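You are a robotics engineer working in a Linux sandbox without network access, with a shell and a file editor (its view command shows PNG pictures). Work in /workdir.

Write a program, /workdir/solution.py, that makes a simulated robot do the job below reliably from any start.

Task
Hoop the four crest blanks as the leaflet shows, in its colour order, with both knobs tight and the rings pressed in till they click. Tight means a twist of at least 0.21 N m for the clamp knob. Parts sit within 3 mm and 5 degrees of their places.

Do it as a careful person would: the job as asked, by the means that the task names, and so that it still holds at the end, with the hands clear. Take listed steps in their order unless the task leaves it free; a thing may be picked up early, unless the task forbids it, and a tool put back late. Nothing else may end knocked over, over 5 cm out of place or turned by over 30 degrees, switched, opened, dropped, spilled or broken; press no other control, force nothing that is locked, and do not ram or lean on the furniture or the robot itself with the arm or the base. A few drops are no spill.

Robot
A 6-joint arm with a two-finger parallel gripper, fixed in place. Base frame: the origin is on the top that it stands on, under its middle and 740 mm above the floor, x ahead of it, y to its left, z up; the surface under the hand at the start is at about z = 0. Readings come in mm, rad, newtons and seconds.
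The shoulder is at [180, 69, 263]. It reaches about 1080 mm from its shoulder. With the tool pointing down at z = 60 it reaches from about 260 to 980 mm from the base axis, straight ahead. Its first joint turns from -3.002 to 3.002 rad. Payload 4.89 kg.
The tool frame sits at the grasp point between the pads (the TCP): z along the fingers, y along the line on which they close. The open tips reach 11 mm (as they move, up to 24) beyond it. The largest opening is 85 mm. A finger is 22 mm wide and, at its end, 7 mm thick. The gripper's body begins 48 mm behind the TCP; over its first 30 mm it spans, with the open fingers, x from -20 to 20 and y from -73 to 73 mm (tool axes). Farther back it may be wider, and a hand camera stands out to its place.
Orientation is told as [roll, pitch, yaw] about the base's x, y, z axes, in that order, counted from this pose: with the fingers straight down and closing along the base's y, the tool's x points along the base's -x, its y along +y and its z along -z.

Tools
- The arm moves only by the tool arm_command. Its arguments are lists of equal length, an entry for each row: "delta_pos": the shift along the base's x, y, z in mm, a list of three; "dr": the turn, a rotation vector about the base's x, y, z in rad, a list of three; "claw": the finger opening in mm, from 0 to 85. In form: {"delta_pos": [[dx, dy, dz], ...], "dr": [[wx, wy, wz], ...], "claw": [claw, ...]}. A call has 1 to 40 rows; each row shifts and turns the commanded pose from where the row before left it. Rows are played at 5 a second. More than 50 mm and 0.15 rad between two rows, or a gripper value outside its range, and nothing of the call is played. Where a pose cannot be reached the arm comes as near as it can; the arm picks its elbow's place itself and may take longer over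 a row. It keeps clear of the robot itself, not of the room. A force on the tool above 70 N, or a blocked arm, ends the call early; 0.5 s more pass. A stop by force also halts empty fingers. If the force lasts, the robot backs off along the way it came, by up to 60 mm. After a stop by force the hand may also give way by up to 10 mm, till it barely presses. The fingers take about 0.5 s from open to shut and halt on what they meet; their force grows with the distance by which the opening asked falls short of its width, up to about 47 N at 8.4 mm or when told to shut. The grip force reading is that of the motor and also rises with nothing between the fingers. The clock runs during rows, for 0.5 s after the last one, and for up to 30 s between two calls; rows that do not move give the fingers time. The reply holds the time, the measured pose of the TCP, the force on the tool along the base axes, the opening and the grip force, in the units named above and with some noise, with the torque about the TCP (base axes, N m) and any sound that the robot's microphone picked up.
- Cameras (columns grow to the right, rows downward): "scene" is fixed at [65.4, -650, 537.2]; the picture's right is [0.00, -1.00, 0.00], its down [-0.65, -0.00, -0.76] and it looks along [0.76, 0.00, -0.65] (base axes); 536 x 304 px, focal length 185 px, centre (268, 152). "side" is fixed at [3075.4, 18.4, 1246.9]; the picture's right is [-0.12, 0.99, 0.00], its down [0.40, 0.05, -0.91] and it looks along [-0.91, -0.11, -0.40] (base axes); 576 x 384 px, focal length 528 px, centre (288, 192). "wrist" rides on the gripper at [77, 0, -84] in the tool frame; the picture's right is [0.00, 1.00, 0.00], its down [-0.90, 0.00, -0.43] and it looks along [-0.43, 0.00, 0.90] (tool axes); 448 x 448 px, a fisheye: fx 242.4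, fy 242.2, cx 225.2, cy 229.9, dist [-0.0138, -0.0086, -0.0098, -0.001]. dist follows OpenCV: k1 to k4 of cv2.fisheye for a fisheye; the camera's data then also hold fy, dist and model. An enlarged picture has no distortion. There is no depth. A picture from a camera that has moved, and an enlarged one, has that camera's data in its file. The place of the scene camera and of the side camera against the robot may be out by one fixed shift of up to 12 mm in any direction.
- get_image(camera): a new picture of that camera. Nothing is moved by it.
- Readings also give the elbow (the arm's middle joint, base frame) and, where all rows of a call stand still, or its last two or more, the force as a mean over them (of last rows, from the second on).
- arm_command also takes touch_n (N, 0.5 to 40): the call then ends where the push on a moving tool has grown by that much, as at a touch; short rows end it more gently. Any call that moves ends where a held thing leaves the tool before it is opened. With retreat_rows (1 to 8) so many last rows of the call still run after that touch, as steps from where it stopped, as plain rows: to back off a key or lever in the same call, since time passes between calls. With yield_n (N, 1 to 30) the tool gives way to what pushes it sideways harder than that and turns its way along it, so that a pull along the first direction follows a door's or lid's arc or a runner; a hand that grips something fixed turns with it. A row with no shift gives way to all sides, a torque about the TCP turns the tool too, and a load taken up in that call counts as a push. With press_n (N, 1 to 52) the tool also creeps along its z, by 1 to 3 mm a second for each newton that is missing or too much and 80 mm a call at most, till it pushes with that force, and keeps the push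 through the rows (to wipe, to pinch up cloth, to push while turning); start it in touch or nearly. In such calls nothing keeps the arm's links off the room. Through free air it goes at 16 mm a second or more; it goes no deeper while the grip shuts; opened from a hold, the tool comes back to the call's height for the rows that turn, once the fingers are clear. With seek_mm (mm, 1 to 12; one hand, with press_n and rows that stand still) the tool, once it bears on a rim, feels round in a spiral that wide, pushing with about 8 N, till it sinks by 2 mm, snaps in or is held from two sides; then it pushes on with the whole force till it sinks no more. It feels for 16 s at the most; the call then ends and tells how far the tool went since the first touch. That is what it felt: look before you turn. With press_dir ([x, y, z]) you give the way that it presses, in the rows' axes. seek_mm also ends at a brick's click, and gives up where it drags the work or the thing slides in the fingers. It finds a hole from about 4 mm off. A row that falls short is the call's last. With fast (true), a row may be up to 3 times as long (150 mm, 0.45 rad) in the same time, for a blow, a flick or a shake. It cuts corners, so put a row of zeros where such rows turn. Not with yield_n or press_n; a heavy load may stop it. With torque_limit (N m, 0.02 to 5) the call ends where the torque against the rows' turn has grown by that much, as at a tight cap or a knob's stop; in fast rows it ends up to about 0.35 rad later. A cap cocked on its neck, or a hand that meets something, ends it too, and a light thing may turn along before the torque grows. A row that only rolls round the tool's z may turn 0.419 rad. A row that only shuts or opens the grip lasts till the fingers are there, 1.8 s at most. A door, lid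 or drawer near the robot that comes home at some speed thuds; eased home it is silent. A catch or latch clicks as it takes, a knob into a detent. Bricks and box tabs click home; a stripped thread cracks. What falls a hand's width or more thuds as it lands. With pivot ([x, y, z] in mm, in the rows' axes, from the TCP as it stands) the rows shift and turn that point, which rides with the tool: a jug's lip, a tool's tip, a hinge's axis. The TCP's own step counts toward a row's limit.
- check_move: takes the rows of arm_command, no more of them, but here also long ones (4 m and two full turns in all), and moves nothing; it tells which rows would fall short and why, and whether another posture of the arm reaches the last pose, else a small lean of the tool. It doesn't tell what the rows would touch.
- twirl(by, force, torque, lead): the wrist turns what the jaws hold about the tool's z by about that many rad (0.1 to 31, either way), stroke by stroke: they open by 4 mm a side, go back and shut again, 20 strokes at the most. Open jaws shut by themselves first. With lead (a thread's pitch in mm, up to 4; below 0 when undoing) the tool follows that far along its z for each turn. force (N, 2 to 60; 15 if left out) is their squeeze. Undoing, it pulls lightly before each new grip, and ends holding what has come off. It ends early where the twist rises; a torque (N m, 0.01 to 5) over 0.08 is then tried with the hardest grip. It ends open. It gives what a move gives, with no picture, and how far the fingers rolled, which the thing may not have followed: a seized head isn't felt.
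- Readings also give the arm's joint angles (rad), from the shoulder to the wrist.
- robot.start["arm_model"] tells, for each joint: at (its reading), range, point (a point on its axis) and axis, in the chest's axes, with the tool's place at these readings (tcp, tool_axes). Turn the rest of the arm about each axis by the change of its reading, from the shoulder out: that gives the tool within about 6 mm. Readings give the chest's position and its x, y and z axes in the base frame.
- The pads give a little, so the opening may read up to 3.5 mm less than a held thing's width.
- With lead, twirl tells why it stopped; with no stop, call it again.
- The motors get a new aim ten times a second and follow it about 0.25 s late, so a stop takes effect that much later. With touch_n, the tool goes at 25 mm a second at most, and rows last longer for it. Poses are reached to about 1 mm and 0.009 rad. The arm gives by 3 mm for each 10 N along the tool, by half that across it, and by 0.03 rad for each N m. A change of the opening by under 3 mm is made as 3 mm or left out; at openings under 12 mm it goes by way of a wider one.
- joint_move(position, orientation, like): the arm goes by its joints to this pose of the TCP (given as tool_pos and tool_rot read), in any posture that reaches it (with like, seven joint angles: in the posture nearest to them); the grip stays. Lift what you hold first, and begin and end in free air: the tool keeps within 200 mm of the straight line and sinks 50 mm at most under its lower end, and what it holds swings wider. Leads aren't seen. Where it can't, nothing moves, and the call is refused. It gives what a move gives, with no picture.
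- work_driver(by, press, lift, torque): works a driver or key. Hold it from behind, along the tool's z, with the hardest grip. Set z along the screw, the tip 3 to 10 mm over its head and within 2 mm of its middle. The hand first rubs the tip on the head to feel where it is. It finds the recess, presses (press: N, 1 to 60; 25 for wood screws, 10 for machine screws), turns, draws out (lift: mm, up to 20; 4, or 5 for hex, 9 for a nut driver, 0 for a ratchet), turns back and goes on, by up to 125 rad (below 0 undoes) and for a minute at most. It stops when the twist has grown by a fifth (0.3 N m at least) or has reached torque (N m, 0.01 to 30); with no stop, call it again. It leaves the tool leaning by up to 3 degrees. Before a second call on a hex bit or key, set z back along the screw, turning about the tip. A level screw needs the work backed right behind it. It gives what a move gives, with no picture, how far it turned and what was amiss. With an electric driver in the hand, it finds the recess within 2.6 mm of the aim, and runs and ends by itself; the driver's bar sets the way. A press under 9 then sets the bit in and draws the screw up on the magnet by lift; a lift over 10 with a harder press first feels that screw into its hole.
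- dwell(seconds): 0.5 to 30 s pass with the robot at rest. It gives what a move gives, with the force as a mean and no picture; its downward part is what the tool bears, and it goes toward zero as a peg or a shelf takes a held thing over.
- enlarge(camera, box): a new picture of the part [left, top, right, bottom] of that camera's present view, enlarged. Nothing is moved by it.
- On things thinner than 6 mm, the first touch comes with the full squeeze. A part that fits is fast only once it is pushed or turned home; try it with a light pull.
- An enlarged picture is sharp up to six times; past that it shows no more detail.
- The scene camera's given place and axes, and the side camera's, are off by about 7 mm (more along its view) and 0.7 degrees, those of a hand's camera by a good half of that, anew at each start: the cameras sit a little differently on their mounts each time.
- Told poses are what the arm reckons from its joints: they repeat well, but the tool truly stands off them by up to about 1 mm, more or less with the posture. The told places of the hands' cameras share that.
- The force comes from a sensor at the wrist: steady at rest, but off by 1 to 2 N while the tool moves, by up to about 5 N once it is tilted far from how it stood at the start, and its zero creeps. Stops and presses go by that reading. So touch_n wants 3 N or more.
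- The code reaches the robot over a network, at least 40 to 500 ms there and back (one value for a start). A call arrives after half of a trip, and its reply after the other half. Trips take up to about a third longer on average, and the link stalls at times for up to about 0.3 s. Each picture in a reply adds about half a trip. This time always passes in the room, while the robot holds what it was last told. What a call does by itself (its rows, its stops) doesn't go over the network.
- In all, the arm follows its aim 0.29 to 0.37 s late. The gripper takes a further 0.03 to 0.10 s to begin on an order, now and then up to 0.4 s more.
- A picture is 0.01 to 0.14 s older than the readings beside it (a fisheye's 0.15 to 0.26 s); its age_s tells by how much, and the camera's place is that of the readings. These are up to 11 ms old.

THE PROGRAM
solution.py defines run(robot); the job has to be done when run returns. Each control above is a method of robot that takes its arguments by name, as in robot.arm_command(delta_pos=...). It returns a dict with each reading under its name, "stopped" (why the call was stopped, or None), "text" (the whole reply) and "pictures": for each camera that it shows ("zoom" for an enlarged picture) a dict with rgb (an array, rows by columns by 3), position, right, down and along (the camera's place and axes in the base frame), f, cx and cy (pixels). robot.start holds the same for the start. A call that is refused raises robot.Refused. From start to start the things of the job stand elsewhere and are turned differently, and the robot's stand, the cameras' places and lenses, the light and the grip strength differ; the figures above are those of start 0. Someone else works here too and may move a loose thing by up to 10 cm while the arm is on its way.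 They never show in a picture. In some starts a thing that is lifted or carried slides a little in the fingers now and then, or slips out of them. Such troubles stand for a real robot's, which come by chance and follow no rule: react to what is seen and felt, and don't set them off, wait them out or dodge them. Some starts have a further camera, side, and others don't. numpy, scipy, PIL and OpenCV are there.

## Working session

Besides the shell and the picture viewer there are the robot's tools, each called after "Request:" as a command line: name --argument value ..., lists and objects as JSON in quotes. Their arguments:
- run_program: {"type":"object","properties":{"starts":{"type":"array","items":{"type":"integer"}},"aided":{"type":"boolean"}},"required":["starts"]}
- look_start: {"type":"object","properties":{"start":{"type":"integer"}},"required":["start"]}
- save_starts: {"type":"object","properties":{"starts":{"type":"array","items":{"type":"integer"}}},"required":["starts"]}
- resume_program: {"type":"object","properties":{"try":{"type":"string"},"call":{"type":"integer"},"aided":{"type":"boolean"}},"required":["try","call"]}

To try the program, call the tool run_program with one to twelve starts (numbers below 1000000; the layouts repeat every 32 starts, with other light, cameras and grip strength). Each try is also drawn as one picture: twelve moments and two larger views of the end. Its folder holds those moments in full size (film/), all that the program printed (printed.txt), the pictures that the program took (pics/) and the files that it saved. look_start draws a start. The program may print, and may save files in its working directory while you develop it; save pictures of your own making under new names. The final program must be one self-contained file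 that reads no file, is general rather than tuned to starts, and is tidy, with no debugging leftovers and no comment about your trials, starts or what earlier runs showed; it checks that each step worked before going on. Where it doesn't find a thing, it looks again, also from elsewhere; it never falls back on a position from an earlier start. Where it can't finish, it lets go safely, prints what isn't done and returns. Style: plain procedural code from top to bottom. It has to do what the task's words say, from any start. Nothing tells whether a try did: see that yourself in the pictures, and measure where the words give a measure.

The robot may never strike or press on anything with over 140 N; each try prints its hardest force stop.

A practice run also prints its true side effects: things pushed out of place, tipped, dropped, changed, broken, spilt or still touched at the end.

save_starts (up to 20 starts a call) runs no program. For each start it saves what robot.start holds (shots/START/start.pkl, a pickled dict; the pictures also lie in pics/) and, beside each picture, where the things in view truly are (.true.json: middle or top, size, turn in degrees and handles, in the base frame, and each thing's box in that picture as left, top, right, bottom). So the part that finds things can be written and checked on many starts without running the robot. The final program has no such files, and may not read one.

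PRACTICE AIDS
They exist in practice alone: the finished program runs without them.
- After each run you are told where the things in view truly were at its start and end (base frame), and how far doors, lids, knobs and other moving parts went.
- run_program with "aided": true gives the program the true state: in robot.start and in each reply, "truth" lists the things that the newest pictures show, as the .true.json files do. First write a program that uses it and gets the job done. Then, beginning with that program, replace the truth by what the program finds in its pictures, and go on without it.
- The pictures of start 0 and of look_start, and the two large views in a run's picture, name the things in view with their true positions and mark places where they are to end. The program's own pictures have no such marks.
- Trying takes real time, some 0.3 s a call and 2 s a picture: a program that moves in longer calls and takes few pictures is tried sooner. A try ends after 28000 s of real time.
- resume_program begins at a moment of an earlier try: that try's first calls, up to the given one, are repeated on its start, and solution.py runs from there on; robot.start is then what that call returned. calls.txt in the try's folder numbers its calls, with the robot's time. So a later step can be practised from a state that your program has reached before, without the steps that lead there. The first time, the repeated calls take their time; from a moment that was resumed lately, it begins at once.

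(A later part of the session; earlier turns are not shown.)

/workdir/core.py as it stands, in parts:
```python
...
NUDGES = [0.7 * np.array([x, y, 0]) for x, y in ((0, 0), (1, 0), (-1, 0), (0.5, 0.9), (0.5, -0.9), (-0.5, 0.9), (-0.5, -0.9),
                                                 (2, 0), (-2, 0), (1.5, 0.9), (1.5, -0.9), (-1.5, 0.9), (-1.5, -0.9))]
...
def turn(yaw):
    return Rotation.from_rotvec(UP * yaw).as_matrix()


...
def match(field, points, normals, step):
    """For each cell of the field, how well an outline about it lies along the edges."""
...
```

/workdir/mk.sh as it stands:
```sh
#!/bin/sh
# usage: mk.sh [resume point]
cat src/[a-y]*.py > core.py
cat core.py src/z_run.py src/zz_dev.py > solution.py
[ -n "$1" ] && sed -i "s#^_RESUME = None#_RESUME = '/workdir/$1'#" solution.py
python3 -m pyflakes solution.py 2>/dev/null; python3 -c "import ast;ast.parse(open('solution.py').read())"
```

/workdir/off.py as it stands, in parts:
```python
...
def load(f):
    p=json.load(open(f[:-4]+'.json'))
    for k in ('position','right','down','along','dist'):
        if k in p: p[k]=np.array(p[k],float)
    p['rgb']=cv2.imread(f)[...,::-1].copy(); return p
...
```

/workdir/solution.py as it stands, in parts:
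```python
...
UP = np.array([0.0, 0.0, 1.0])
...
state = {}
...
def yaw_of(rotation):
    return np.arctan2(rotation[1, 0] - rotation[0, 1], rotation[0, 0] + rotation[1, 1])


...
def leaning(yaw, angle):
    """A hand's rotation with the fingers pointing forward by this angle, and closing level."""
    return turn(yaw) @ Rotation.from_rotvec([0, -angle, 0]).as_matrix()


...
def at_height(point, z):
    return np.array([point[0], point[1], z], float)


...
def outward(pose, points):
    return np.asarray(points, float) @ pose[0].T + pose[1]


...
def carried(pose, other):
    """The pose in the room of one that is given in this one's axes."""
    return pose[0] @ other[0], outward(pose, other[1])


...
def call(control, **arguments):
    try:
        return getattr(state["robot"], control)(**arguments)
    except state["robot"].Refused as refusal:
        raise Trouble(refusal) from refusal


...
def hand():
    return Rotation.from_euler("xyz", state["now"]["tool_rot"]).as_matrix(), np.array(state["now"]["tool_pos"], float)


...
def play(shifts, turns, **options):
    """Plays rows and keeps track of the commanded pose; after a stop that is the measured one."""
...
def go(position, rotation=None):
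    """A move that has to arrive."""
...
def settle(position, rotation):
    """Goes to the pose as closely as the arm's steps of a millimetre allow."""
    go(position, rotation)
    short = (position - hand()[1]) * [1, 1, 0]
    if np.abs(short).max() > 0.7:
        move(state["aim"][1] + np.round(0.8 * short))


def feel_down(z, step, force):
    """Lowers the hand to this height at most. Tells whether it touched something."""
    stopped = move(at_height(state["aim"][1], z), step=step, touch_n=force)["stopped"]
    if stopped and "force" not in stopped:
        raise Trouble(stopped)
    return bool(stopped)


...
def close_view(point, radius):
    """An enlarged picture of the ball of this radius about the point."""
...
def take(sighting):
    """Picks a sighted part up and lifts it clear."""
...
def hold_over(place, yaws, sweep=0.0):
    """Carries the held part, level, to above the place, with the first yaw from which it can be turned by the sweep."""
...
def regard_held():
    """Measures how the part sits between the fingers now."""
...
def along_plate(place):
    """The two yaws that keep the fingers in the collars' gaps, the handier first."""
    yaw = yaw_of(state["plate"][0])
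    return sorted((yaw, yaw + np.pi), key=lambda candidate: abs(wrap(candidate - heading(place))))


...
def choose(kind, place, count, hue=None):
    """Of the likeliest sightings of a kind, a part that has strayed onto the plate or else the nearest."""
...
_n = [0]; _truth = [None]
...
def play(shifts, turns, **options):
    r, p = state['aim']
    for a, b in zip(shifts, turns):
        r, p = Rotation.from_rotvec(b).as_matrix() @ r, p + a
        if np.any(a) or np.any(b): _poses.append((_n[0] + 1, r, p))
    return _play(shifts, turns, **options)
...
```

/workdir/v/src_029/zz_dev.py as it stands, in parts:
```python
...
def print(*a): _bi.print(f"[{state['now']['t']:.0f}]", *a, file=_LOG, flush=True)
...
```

```bash
cd /workdir && cat > t32.py <<'E'
import re,sys,numpy as np
from core import NUDGES,turn
np.set_printoptions(suppress=True,precision=2,linewidth=200)
d,want=sys.argv[1:3]
calls=[]
for l in open(d+'/calls.log'):
    m=re.match(r'(\d+) ([\d.]+) arm_c.*> \[(.*?)\] \[(.*?)\]',l)
    if m: calls.append((float(m.group(2)),np.array(eval(m.group(3))),np.array(eval(m.group(4)))))
ts=np.array([c[0] for c in calls]); step=None; k=0; out=''
for l in open(d+'/log.txt'):
    m=re.search(r'STEP (\w+ ?\d?)',l)
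    if m: step=m.group(1)
    if step!=want: continue
    if ' take ' in l: k=0
    m=re.search(r'in hand: moved \[(.*?)\] axis \[(.*?)\] TRUTH \w+ \w+ \[(.*?)\]',l)
    if m:
        print(out,'then axis',m.group(2)); tr=np.array([*map(float,m.group(3).split())])
    m=re.search(r'tilted: off \[(.*)\]',l)
    if m: pre=np.array([*map(float,m.group(1).split()),0])
    m=re.match(r'\[(\d+)\].*lowered: off \[(.*)\] underside ([\d.]+)',l)
    if m:
        c=calls[np.argmin(abs(ts-float(m.group(1))))]
        off=np.array([*map(float,m.group(2).split()),0])@turn(c[2][2])+NUDGES[k%13]
        p=pre@turn(c[2][2])+NUDGES[k%13]; k+=1
        out=f"{k:2d} pre {p[0]:5.1f} {p[1]:5.1f}  post {off[0]:5.1f} {off[1]:5.1f} z {m.group(3)} rot {c[2]}"
print(out)
E
python3 t32.py runs/030_start67 "backing 4"; python3 t32.py runs/030_start69 "backing 4"
```

```text
 then axis -0.03  0.   -0.01
 1 pre  -0.4  -0.2  post  -0.1  -0.9 z 25.86 rot [0.03 0.26 0.01] then axis -0.02  0.   -0.01
 2 pre   1.4   0.2  post   1.4  -0.0 z 27.58 rot [-0.03  0.23 -0.01] then axis -0.03  0.   -0.01
 3 pre  -0.6  -0.2  post   0.0  -0.6 z 26.38 rot [0.01 0.26 0.  ] then axis -0.03  0.01 -0.01
 4 pre   0.3   0.7  post   0.1   0.5 z 27.03 rot [-0.03  0.23 -0.01] then axis -0.04  0.   -0.01
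 5 pre   0.4  -1.0  post   0.7  -0.9 z 27.17 rot [-0.03  0.26 -0.01] then axis -0.03  0.   -0.01
 6 pre   0.3   0.9  post   0.4   0.6 z 26.79 rot [-0.02  0.23 -0.  ] then axis -0.03  0.01 -0.01
 7 pre  -0.7  -0.7  post  -0.6  -0.5 z 27.24 rot [0.   0.23 0.  ] then axis -0.04  0.   -0.01
 8 pre   1.5  -0.2  post   1.7   0.1 z 27.38 rot [0.03 0.24 0.01] then axis -0.05  0.01 -0.01
 9 pre  -1.6   0.0  post  -1.0  -0.4 z 26.35 rot [0.01 0.32 0.01] then axis -0. -0. -0.
10 pre   0.7   0.7  post   0.6   0.9 z 27.97 rot [-0.02  0.27 -0.01] then axis -0.02 -0.   -0.01
11 pre   1.3  -0.9  post   1.4  -1.1 z 27.48 rot [0.02 0.31 0.01] then axis -0.09  0.01 -0.03
12 pre  -1.3   1.1  post  -0.4   0.6 z 25.87 rot [0.02 0.38 0.01] then axis  0.01 -0.03  0.01
13 pre  -1.2  -0.4  post  -0.3  -0.0 z 25.52 rot [-0.02  0.39 -0.01] then axis -0.03 -0.   -0.01
 1 pre   0.1  -0.3  post   0.7  -0.3 z 26.24 rot [0.02 0.26 0.01] then axis -0.04 -0.01 -0.01
 2 pre   0.6  -0.1  post   1.2   0.2 z 27.93 rot [0.01 0.29 0.  ] then axis 0. 0. 0.
 3 pre  -0.8  -0.2  post  -0.5  -0.1 z 26.58 rot [-0.02  0.28 -0.01] then axis -0.  0. -0.
 4 pre   0.3   0.6  post   0.2   0.4 z 26.34 rot [-0.    0.29  0.  ] then axis -0.01  0.   -0.  
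 5 pre  -0.0  -0.6  post   0.2  -0.5 z 26.57 rot [-0.01  0.31 -0.01] then axis -0.02  0.   -0.01
 6 pre   0.5   0.5  post   0.3   0.4 z 26.39 rot [-0.01  0.27 -0.  ] then axis -0.02  0.   -0.01
 7 pre  -0.4  -0.7  post  -0.2  -0.7 z 26.78 rot [0.   0.27 0.01] then axis -0.02 -0.   -0.01
 8 pre   1.3  -0.1  post   1.1  -0.1 z 27.16 rot [-0.01  0.28 -0.  ] then axis -0.03  0.   -0.01
 9 pre  -0.7  -0.1  post  -0.5   0.1 z 26.68 rot [-0.02  0.28 -0.01] then axis -0.03  0.   -0.01
10 pre   1.3   0.3  post   1.3   0.2 z 27.39 rot [0.02 0.3  0.01] then axis -0.04  0.   -0.01
11 pre   0.9  -0.3  post   1.0  -0.3 z 26.76 rot [-0.02  0.31 -0.01] then axis -0.03 -0.   -0.01
12 pre  -0.8   0.6  post  -0.3  -0.1 z 25.66 rot [0.01 0.36 0.  ] then axis -0.04 -0.   -0.01
13 pre  -1.0  -1.0  post  -0.4  -0.9 z 26.92 rot [0.02 0.34 0.01] then axis -0.02 -0.01 -0.01
 1 pre  -0.3  -0.0  post  -0.1   0.1 z 25.89 rot [-0.    0.22  0.  ] then axis -0.02 -0.01 -0.01
 2 pre   1.0  -0.0  post   1.1   0.3 z 26.31 rot [0.03 0.27 0.  ] then axis -0.09 -0.01 -0.03
 3 pre  -0.4   0.5  post   0.1  -0.1 z 25.57 rot [0.01 0.32 0.01] then axis -0.  0. -0.
 4 pre   0.5   0.7  post   0.3   0.4 z 26.84 rot [-0.    0.35  0.  ] then axis -0.06  0.   -0.02
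 5 pre   1.4  -0.7  post   0.6  -0.3 z 24.43 rot [-0.03  0.39 -0.02]
 then axis -0.03  0.   -0.01
 1 pre   0.3   0.0  post   0.6   0.6 z 27.16 rot [-0.01  0.23  0.78] then axis -0.03  0.   -0.01
 2 pre   0.9  -0.2  post   1.0   0.4 z 27.21 rot [-0.02  0.19  0.78] then axis -0.03  0.01 -0.01
 3 pre  -1.0  -0.2  post  -0.8  -0.2 z 28.3 rot [0.01 0.17 0.79] then axis -0.03  0.01 -0.01
 4 pre  -0.3   0.3  post  -0.3   0.4 z 26.87 rot [-0.02  0.22  0.78] then axis -0.03  0.   -0.01
 5 pre  -0.1  -0.7  post   0.2  -0.3 z 27.02 rot [-0.01  0.23  0.79] then axis -0.03  0.01 -0.01
 6 pre  -0.4   0.7  post  -0.6   0.5 z 27.43 rot [-0.    0.2   0.79] then axis -0.03  0.01 -0.01
 7 pre  -0.4  -0.7  post  -0.1  -0.6 z 27.27 rot [0.01 0.19 0.79] then axis -0.03  0.01 -0.01
 8 pre   1.4   0.3  post   1.5   0.1 z 26.5 rot [-0.03  0.2   0.77] then axis -0.03  0.01 -0.01
 9 pre  -1.4   0.1  post  -1.6   0.0 z 27.57 rot [0.   0.22 0.79] then axis -0.03  0.01 -0.01
10 pre   1.1  -0.1  post   2.0   0.2 z 25.8 rot [-0.02  0.18  0.78] then axis -0.04  0.   -0.01
11 pre   1.3  -0.7  post   1.3  -0.7 z 26.74 rot [0.01 0.23 0.79] then axis -0.04  0.   -0.01
12 pre  -0.7   0.7  post  -0.5   0.7 z 28.11 rot [0.01 0.17 0.79] then axis -0.04  0.01 -0.01
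13 pre  -1.1  -0.9  post  -1.3  -0.8 z 26.84 rot [0.02 0.23 0.79] then axis -0.04 -0.01 -0.01
 1 pre   0.1  -0.0  post   0.0   0.0 z 26.72 rot [0.   0.25 0.78] then axis -0.  0. -0.
 2 pre   0.9  -0.1  post   1.2   0.0 z 26.03 rot [0.01 0.26 0.79] then axis -0.  0. -0.
 3 pre  -0.6   0.1  post  -0.3   0.3 z 27.2 rot [-0.    0.21  0.79] then axis -0.01  0.   -0.  
 4 pre   0.5   1.6  post   0.7   1.7 z 27.9 rot [0.03 0.23 0.79] then axis -0.01  0.   -0.  
 5 pre   0.0  -0.2  post   0.4  -0.1 z 25.91 rot [0.04 0.25 0.8 ] then axis -0.01  0.   -0.  
 6 pre  -0.2   0.2  post  -0.2   0.2 z 27.35 rot [0.02 0.24 0.79] then axis -0.01  0.   -0.  
 7 pre  -0.2  -0.5  post   0.0  -0.5 z 26.39 rot [0.01 0.23 0.79] then axis -0.01  0.   -0.  
 8 pre   1.8  -0.2  post   1.8  -0.0 z 26.1 rot [-0.01  0.23  0.79] then axis -0.01  0.   -0.  
 9 pre  -1.4   0.0  post  -1.1   0.1 z 26.74 rot [-0.    0.25  0.78] then axis -0.01  0.   -0.  
10 pre   1.2   0.5  post   0.8  -0.2 z 22.27 rot [0.01 0.26 0.79]
```

```bash
cd /workdir && for k in blank ring backing; do python3 t31.py $k runs/030_start* runs/021_start* runs/020_start* runs/019_start* 2>/dev/null | awk '{l=$5<0?-$5:$5; if(l>0.09) print}' | cut -c1-150; done
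```

```text
030_start66 ring 1 lean 0.58 (0.9,-0.6)* 1
030_start66 ring 2 lean 0.35 (0.1,0.3) (0.6,0.0)* 2
030_start66 ring 4 lean -0.16 (0.3,0.3)* 1
021_start12 ring 4 lean 0.26 (-0.2,-0.1)* 1
021_start15 ring 4 lean -0.15 (0.1,0.7)* 1
030_start46 backing 4 lean -0.22 (-0.1,-0.4) (0.4,-0.3) (-0.8,-0.3)* 3
030_start64 backing 1 lean -0.18 (-0.3,0.2) (0.8,-0.1) (-0.7,-0.7) (0.6,-0.2)* 18
030_start66 backing 4 lean -0.33 (0.0,-0.2) (0.7,-0.1)* 2
030_start67 backing 4 lean -0.26 (-0.1,-0.9) (1.4,-0.0) (0.0,-0.6) (0.6,-0.3)* 31
030_start68 backing 3 lean 0.18 (0.7,0.4) (0.9,0.2) (-0.3,0.2) (0.4,0.5) (0.6,-0.9) (-0.1,0.9) (-1.0,-0.1) (1.3,-0.4) (-1.1,0.4)* 9
030_start68 backing 4 lean 0.34 (0.1,0.0) (0.7,0.3) (-0.3,-0.2) (0.5,0.8) (0.4,-0.4) (-0.1,1.3) (-0.3,-0.2)* 7
030_start69 backing 4 lean -0.23 (0.6,0.6) (1.0,0.4) (-0.8,-0.2) (0.8,-0.2)* 23
021_start10 backing 4 lean -0.21 (0.2,-0.3) (1.2,-0.0) (-0.2,-0.2) (0.8,0.3)* 11
021_start14 backing 4 lean -0.18 (0.3,-0.1)* 1
021_start15 backing 1 lean -0.14 (-0.2,0.0)* 1
021_start15 backing 2 lean -0.11 (0.2,0.1)* 1
021_start8 backing 2 lean -0.14 (-0.3,0.2)* 1
020_start32 backing 1 lean -0.18 (0.3,0.5) (0.2,-0.5) (-0.7,-0.5) (-0.1,-0.2) (1.1,-0.9) (-0.1,0.5)* 6
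020_start39 backing 1 lean -0.14 (0.5,0.4)* 1
019_start2 backing 3 lean -0.35 (-0.0,-0.3)* 1
019_start3 backing 4 lean -0.36 (0.3,0.0)* 1
019_start4 backing 3 lean 0.24 (0.5,0.1) (0.2,0.2) (-0.1,-0.6) (0.5,0.3) (0.9,-0.3) (0.8,-0.2)* 6
019_start4 backing 4 lean 0.44 (-0.2,-0.1)* 1
```

```bash
cd /workdir && ./mk.sh runs/030_start67/point_205.pkl && cat >> solution.py <<'E'

def _wrench(n=8):
    rs = [call("dwell", seconds=0.5) for _ in range(n)]
    state["now"] = rs[-1]
    return np.mean([r["mean force"] for r in rs], 0), np.mean([r["ft_torque"] for r in rs], 0)
def fill_socket(kind, index):
    place = state["sockets"][index]
    take(choose(kind, place, 1))
    hold_over(place, along_plate(place))
    regard_held()
    held = state["held"]
    axis = held["pose"][0][:, 2]
    under = outward(held["pose"], -UP * 2)
    rotation = leaning(yaw_of(state["aim"][0]), np.arctan2(axis[0], axis[2]))
    print("held", held["pose"][1], axis, "width", state["now"]["width"])
    for dx, dy in ((0, 0), (-1, 0), (1, 0), (-2, 0), (0, 1), (0, -1), (-1, 1), (-1, -1), (0, 0)):
        position = at_height(place + [dx, dy, 0], 31) - rotation @ under
        go(position + [0, 0, 2], rotation)
        settle(position, rotation)
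        f0, t0 = _wrench()
        pre = outward(hand(), under) - place
        feel_down(position[2] - 12, 1.0, 3)
        z1 = outward(hand(), under)[2]
        play([-UP, 0 * UP, 0 * UP], np.zeros((3, 3)))
        f1, t1 = _wrench()
        f, t = f1 - f0, t1 - t0
        at = hand()[1] + np.cross(f, t) / (f @ f) * 1000
        at = at + f / f[2] * (27 - at[2]) - place
        v = close_view(carried(hand(), held["pose"])[1], 30)
        print("PROBE", _n[0], dx, dy, "pre", pre[:2], "post", (outward(hand(), under) - place)[:2], f"z {z1:.1f} {outward(hand(), under)[2]:.1f}", "F", f, "contact at", at[:2].round())
    raise ValueError("end")
E
```

```text
(no output)
```

Request:
resume_program --try "030_start67" --call 205 --aided true

```text
start 67: the program ran to its end; ended at 933 s after 212 calls; force stops 0; side effects: none; picture: runs/032_start67/film.png
truly, at the start (base frame, mm): crest frame middle [556.0, -147.0, 19.0], turned 164.0 degrees; backing disc middle [236.0, -383.0, 20.0], turned 0.0 degrees; crest blank middle [904.0, -233.0, 21.0], turned -18.0 degrees; backing disc middle [236.0, -308.0, 20.0], turned 0.0 degrees; crest blank middle [857.0, -376.0, 21.0], turned -18.0 degrees; backing disc middle [236.0, -233.0, 20.0], turned 0.0 degrees; crest blank middle [928.0, -162.0, 21.0], turned -18.0 degrees; backing disc middle [237.0, -158.0, 20.0], turned 0.0 degrees; crest blank middle [881.0, -304.0, 21.0], turned -18.0 degrees; clamp knob middle [311.0, -189.0, 11.0], turned 24.0 degrees; clamp knob middle [471.0, -354.0, 11.0], turned -12.0 degrees; hoop ring middle [681.0, -442.0, 7.0], turned 154.0 degrees; hoop ring middle [333.0, -345.0, 7.0], turned -47.0 degrees; hoop ring middle [580.0, -436.0, 7.0], turned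 3.0 degrees; hoop ring middle [772.0, -421.0, 7.0], turned 11.0 degrees; hooping leaflet middle [665.0, 98.0, 133.0], turned 0.0 degrees
truly, at the end (base frame, mm): crest frame middle [549.0, -275.0, 20.0], turned 0.0 degrees; backing disc middle [584.0, -275.0, 18.0], turned 83.0 degrees; crest blank middle [904.0, -233.0, 21.0], turned -18.0 degrees; backing disc middle [448.0, -276.0, 18.0], turned 82.0 degrees; crest blank middle [857.0, -376.0, 21.0], turned -18.0 degrees; backing disc middle [516.0, -274.0, 18.0], turned 80.0 degrees; crest blank middle [928.0, -162.0, 21.0], turned -18.0 degrees; backing disc middle [237.0, -158.0, 20.0], turned -1.0 degrees; crest blank middle [881.0, -304.0, 21.0], turned -18.0 degrees; clamp knob middle [382.0, -263.0, 28.0], turned 48.0 degrees; clamp knob middle [718.0, -263.0, 28.0], turned 28.0 degrees; hoop ring middle [681.0, -442.0, 7.0], turned 154.0 degrees; hoop ring middle [333.0, -345.0, 7.0], turned -47.0 degrees; hoop ring middle [580.0, -436.0, 7.0], turned 3.0 degrees; hoop ring middle [772.0, -421.0, 7.0], turned 11.0 degrees; backing board middle [236.0, -271.0, 10.0], turned 0.0 degrees
```

```bash
cd /workdir && grep "PROBE\|held\|in hand\|grip" runs/032_start67/log.txt | cut -c1-200; python3 - <<'E'
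import pickle,re,numpy as np,cv2
calls=[int(m) for m in re.findall(r'PROBE (\d+)',open('runs/032_start67/log.txt').read())]
d=pickle.load(open('runs/032_start67/dump.pkl','rb'))
ims=[cv2.resize(v['rgb'][...,::-1],(440,440),interpolation=cv2.INTER_CUBIC) for v in d['views'] if v['call'] in calls[:9]]
cv2.imwrite('v/a.png',np.vstack([np.hstack(ims[i:i+3]) for i in (0,3,6)]))
E
```

```text
[644]   grip: touched False top up the fingers [ 3.17 -0.02  2.53]
[653]   in hand: moved [-0.51  0.46  0.48] axis [-0.02  0.   -0.01] TRUTH backing disc [-0.06  0.01 -0.53] tilt 0
[653] held [  2.85   0.45 -17.01] [-0.25 -0.    0.97] width 43.8
[682] PROBE 238 0 0 pre [-0.14  0.28] post [ 0.22 -0.32] z 26.0 25.9 F [0.01 0.38 2.34] contact at [-39. -22.]
[710] PROBE 259 -1 0 pre [-1.65  0.66] post [-0.98  0.06] z 26.4 26.2 F [ 0.03 -0.45  2.65] contact at [-12.  32.]
[738] PROBE 280 1 0 pre [ 0.89 -0.36] post [ 0.99 -0.26] z 26.2 25.9 F [-1.1   0.68  3.65] contact at [33. -3.]
[768] PROBE 302 -2 0 pre [-2.48 -0.14] post [-2.22 -0.2 ] z 26.8 26.6 F [-0.63  0.5   2.68] contact at [15. -7.]
[797] PROBE 323 0 1 pre [0.08 0.51] post [0.22 0.24] z 26.1 26.1 F [ 0.76 -2.25  2.14] contact at [  5. -29.]
[827] PROBE 345 0 -1 pre [-0.57 -1.05] post [-0.29 -1.2 ] z 26.6 26.5 F [-0.73 -0.05  3.44] contact at [ 9. 16.]
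[855] PROBE 366 -1 1 pre [-1.22  1.12] post [-0.62  0.99] z 26.7 26.5 F [-0.8  -0.26  2.63] contact at [15. -0.]
[883] PROBE 387 -1 -1 pre [-1.08 -0.92] post [-0.88 -0.98] z 27.0 26.9 F [-0.96  0.05  2.96] contact at [29. 12.]
[914] PROBE 409 0 0 pre [ 0.12 -0.25] post [ 0.58 -0.25] z 26.0 25.9 F [-0.82  0.5   2.44] contact at [  6. -12.]
```

View /workdir/v/a.png

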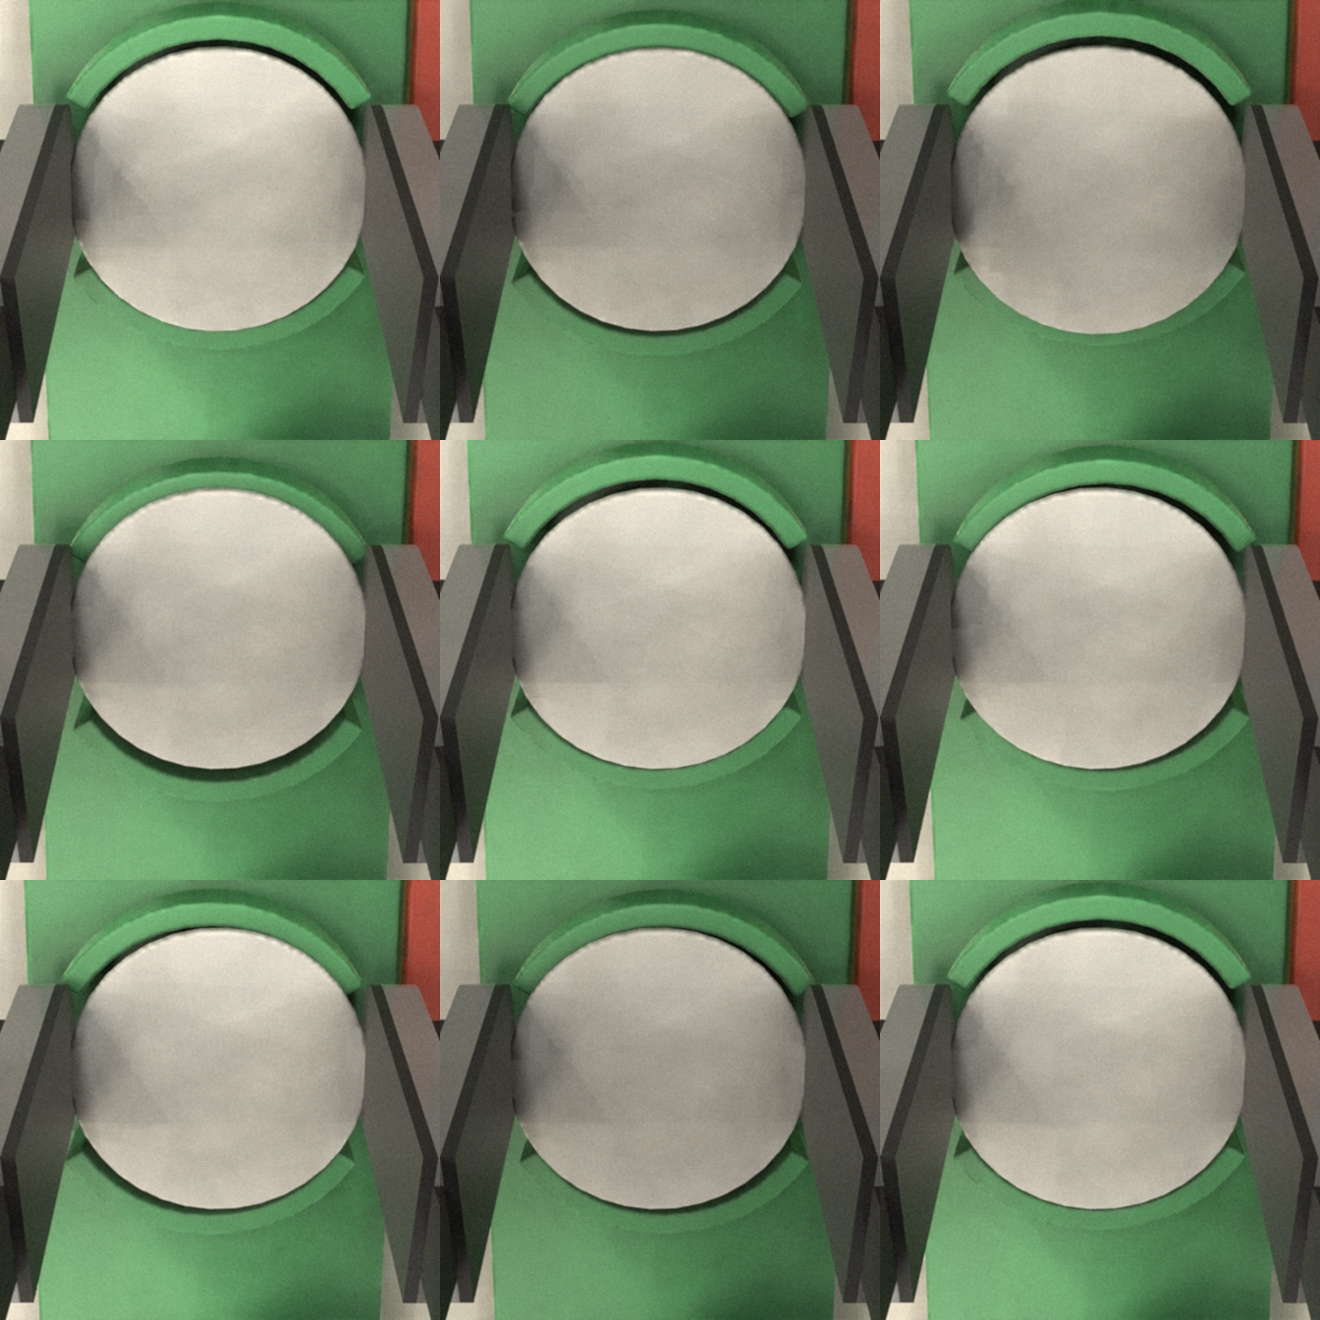

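```bash
cd /workdir && cat > t33.py <<'E'
import re,sys,numpy as np
from core import NUDGES,turn
out=[]
for d in sys.argv[1:]:
    calls=[]
    for l in open(d+'/calls.log'):
        m=re.match(r'(\d+) ([\d.]+) arm_c.*> \[(.*?)\] \[(.*?)\]',l)
        if m: calls.append((float(m.group(2)),np.array(eval(m.group(3))),np.array(eval(m.group(4)))))
    ts=np.array([c[0] for c in calls]); step=''; k=0
    for l in open(d+'/log.txt'):
        m=re.search(r'STEP (\w+ ?\d?)',l)
        if m: step=m.group(1)
        if not step.startswith('b'): continue
        m=re.search(r'top up the fingers \[(.*?)\]',l)
        if m: a=float(m.group(1).split()[0]); k=0
        m=re.search(r'in hand: moved \[(.*?)\]',l)
        if m: mv=[*map(float,m.group(1).split())]; a+=mv[0]+0.36*mv[2]*0
        m=re.match(r'\[(\d+)\].*lowered: off \[(.*)\] underside ([\d.]+)',l)
        if m and float(m.group(3))<35:
            c=calls[np.argmin(abs(ts-float(m.group(1))))]
            off=np.array([*map(float,m.group(2).split()),0])@turn(c[2][2])+NUDGES[k%13]; k+=1
            if abs(c[2][1])<0.1: out.append((a,off[0],off[1],float(m.group(3)),d[5:],step,k))
for o in sorted(out): print('a %.1f d %.1f %.1f z %.1f %s %s %d'%o, '' if o[3]<25.3 else 'FAIL')
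E
python3 t33.py runs/030_start* runs/029_start14 | awk '{printf "%-58s%s", $0, (NR%3?"":"\n")}'
```

```text
a -1.1 d -0.7 0.1 z 21.1 030_start46 backing 1 3          a -1.1 d -0.3 -0.4 z 21.4 030_start46 backing 3 1         a -1.0 d 0.3 -0.2 z 27.4 030_start70 backing 3 1 FAIL     
a -1.0 d -0.1 -0.2 z 21.4 030_start65 backing 2 1         a -0.9 d 0.2 -0.6 z 26.6 030_start46 backing 1 1 FAIL     a -0.9 d 0.2 -0.4 z 20.8 030_start67 backing 1 1          
a -0.9 d -0.5 -0.1 z 27.2 030_start70 backing 4 1 FAIL    a -0.9 d 1.0 -0.0 z 27.6 030_start46 backing 1 2 FAIL     a -0.8 d 0.2 -0.3 z 20.1 030_start66 backing 1 1          
a -0.8 d 0.7 -0.0 z 28.7 030_start70 backing 4 2 FAIL     a -0.8 d -0.8 0.2 z 20.9 030_start70 backing 3 3          a -0.6 d -0.3 -0.0 z 26.1 030_start66 backing 2 1 FAIL    
a -0.6 d 0.8 0.3 z 27.1 030_start70 backing 3 2 FAIL      a -0.6 d -0.5 0.2 z 22.0 030_start70 backing 4 3          a -0.6 d 0.7 -0.0 z 19.8 030_start66 backing 2 2          
a -0.4 d 0.2 -0.0 z 20.8 030_start65 backing 3 1          a -0.3 d -0.4 0.0 z 21.9 030_start70 backing 1 3          a -0.3 d -0.1 -0.3 z 26.3 030_start70 backing 1 1 FAIL    
a -0.3 d 0.1 0.3 z 21.1 030_start66 blank 1 1             a -0.3 d 0.1 0.2 z 22.0 030_start69 blank 2 1             a -0.2 d -0.2 -0.4 z 21.0 030_start70 backing 2 1         
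a -0.2 d 0.5 -0.3 z 26.1 030_start67 backing 3 1 FAIL     a -0.2 d 0.2 0.4 z 20.8 030_start46 backing 2 1           a -0.2 d 0.6 0.5 z 24.7 030_start69 backing 3 1           
a -0.1 d 0.1 0.0 z 21.3 030_start67 blank 2 1             a -0.1 d -0.2 0.0 z 21.0 030_start68 backing 1 1          a -0.1 d 0.5 -0.3 z 26.9 030_start70 backing 1 2 FAIL     
a -0.0 d 0.2 0.1 z 20.3 030_start67 backing 3 2           a 0.0 d 0.2 -0.0 z 21.0 030_start65 blank 3 1             a 0.1 d 0.3 -0.3 z 21.8 030_start68 blank 2 1             
a 0.1 d 0.3 -0.3 z 21.7 030_start46 blank 4 1             a 0.1 d 0.0 -0.4 z 21.4 029_start14 blank 3 1             a 0.1 d -0.2 -0.5 z 21.1 030_start67 blank 1 1            
a 0.2 d 0.6 0.3 z 25.8 030_start70 blank 1 1 FAIL         a 0.2 d -0.0 -0.2 z 20.5 030_start65 backing 1 1          a 0.2 d -0.1 -0.2 z 20.7 029_start14 blank 2 1            
a 0.2 d 0.1 -0.1 z 20.1 029_start14 backing 2 1           a 0.3 d 0.1 -0.5 z 25.2 030_start65 backing 4 1           a 0.3 d -0.5 0.6 z 20.7 030_start68 blank 4 1             
a 0.3 d 0.2 0.5 z 21.1 029_start14 backing 4 1            a 0.4 d -0.2 0.1 z 21.4 030_start68 blank 1 1             a 0.4 d -0.2 -0.1 z 20.4 030_start67 backing 2 1          
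a 0.4 d 0.1 -0.0 z 21.5 030_start46 blank 2 1             a 0.4 d 0.3 -0.5 z 21.2 030_start64 blank 2 1             a 0.5 d 0.2 0.1 z 19.7 030_start68 backing 2 1            
a 0.5 d -0.5 -0.5 z 21.4 029_start14 blank 1 1            a 0.5 d -0.2 -0.8 z 19.9 029_start14 backing 3 1          a 0.5 d 0.0 -0.2 z 21.9 030_start69 blank 1 1             
a 0.6 d -0.1 0.3 z 20.4 030_start66 blank 3 1             a 0.6 d 0.2 0.2 z 25.8 030_start46 blank 1 2 FAIL         a 0.6 d 0.2 -0.9 z 20.6 030_start66 backing 3 1           
a 0.6 d 0.1 -0.1 z 21.2 030_start69 backing 2 1           a 0.6 d 0.7 0.2 z 21.5 030_start70 blank 1 2              a 0.7 d -0.3 0.5 z 22.2 030_start46 blank 3 1             
a 0.7 d -0.8 -0.3 z 25.2 030_start46 blank 1 3            a 0.7 d 0.0 -0.1 z 25.9 030_start66 blank 2 1 FAIL        a 0.7 d 0.3 -0.2 z 21.0 030_start70 blank 3 1             
a 0.8 d 0.5 0.2 z 25.3 030_start46 blank 1 1 FAIL         a 0.8 d 0.2 -0.5 z 20.7 030_start66 blank 4 1             a 0.9 d 0.7 0.1 z 21.6 030_start69 blank 3 1              
a 0.9 d 0.2 0.0 z 21.1 030_start69 blank 4 1              a 0.9 d 0.6 0.3 z 20.4 030_start66 blank 2 2              a 0.9 d 0.0 0.0 z 21.8 030_start65 blank 1 1              
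a 1.0 d 0.0 0.1 z 23.1 029_start14 blank 4 1              a 1.0 d 0.6 0.4 z 22.6 030_start65 blank 2 1              a 1.2 d 0.3 -0.5 z 20.9 030_start64 blank 3 1             
a 1.2 d -0.2 0.2 z 21.8 030_start65 blank 4 1             a 1.2 d 0.3 -0.1 z 20.6 030_start67 blank 3 1             a 1.2 d 0.2 0.4 z 21.9 030_start70 blank 4 1              
a 1.2 d 0.4 -0.3 z 20.8 030_start64 backing 2 1           a 1.5 d 0.1 -0.2 z 20.5 030_start64 backing 3 1           a 1.5 d 0.6 0.2 z 22.1 030_start69 backing 1 1            
a 1.6 d 0.3 0.1 z 21.9 030_start70 blank 2 1              a 1.6 d -0.0 0.6 z 20.8 030_start67 blank 4 1             a 1.7 d -0.3 -0.1 z 21.6 030_start64 blank 4 1            
a 2.0 d 0.2 0.2 z 21.1 030_start64 blank 1 1              a 2.0 d 0.5 -0.4 z 24.9 030_start68 blank 3 1             a 2.0 d 0.0 -0.2 z 21.2 030_start64 backing 4 1           
```

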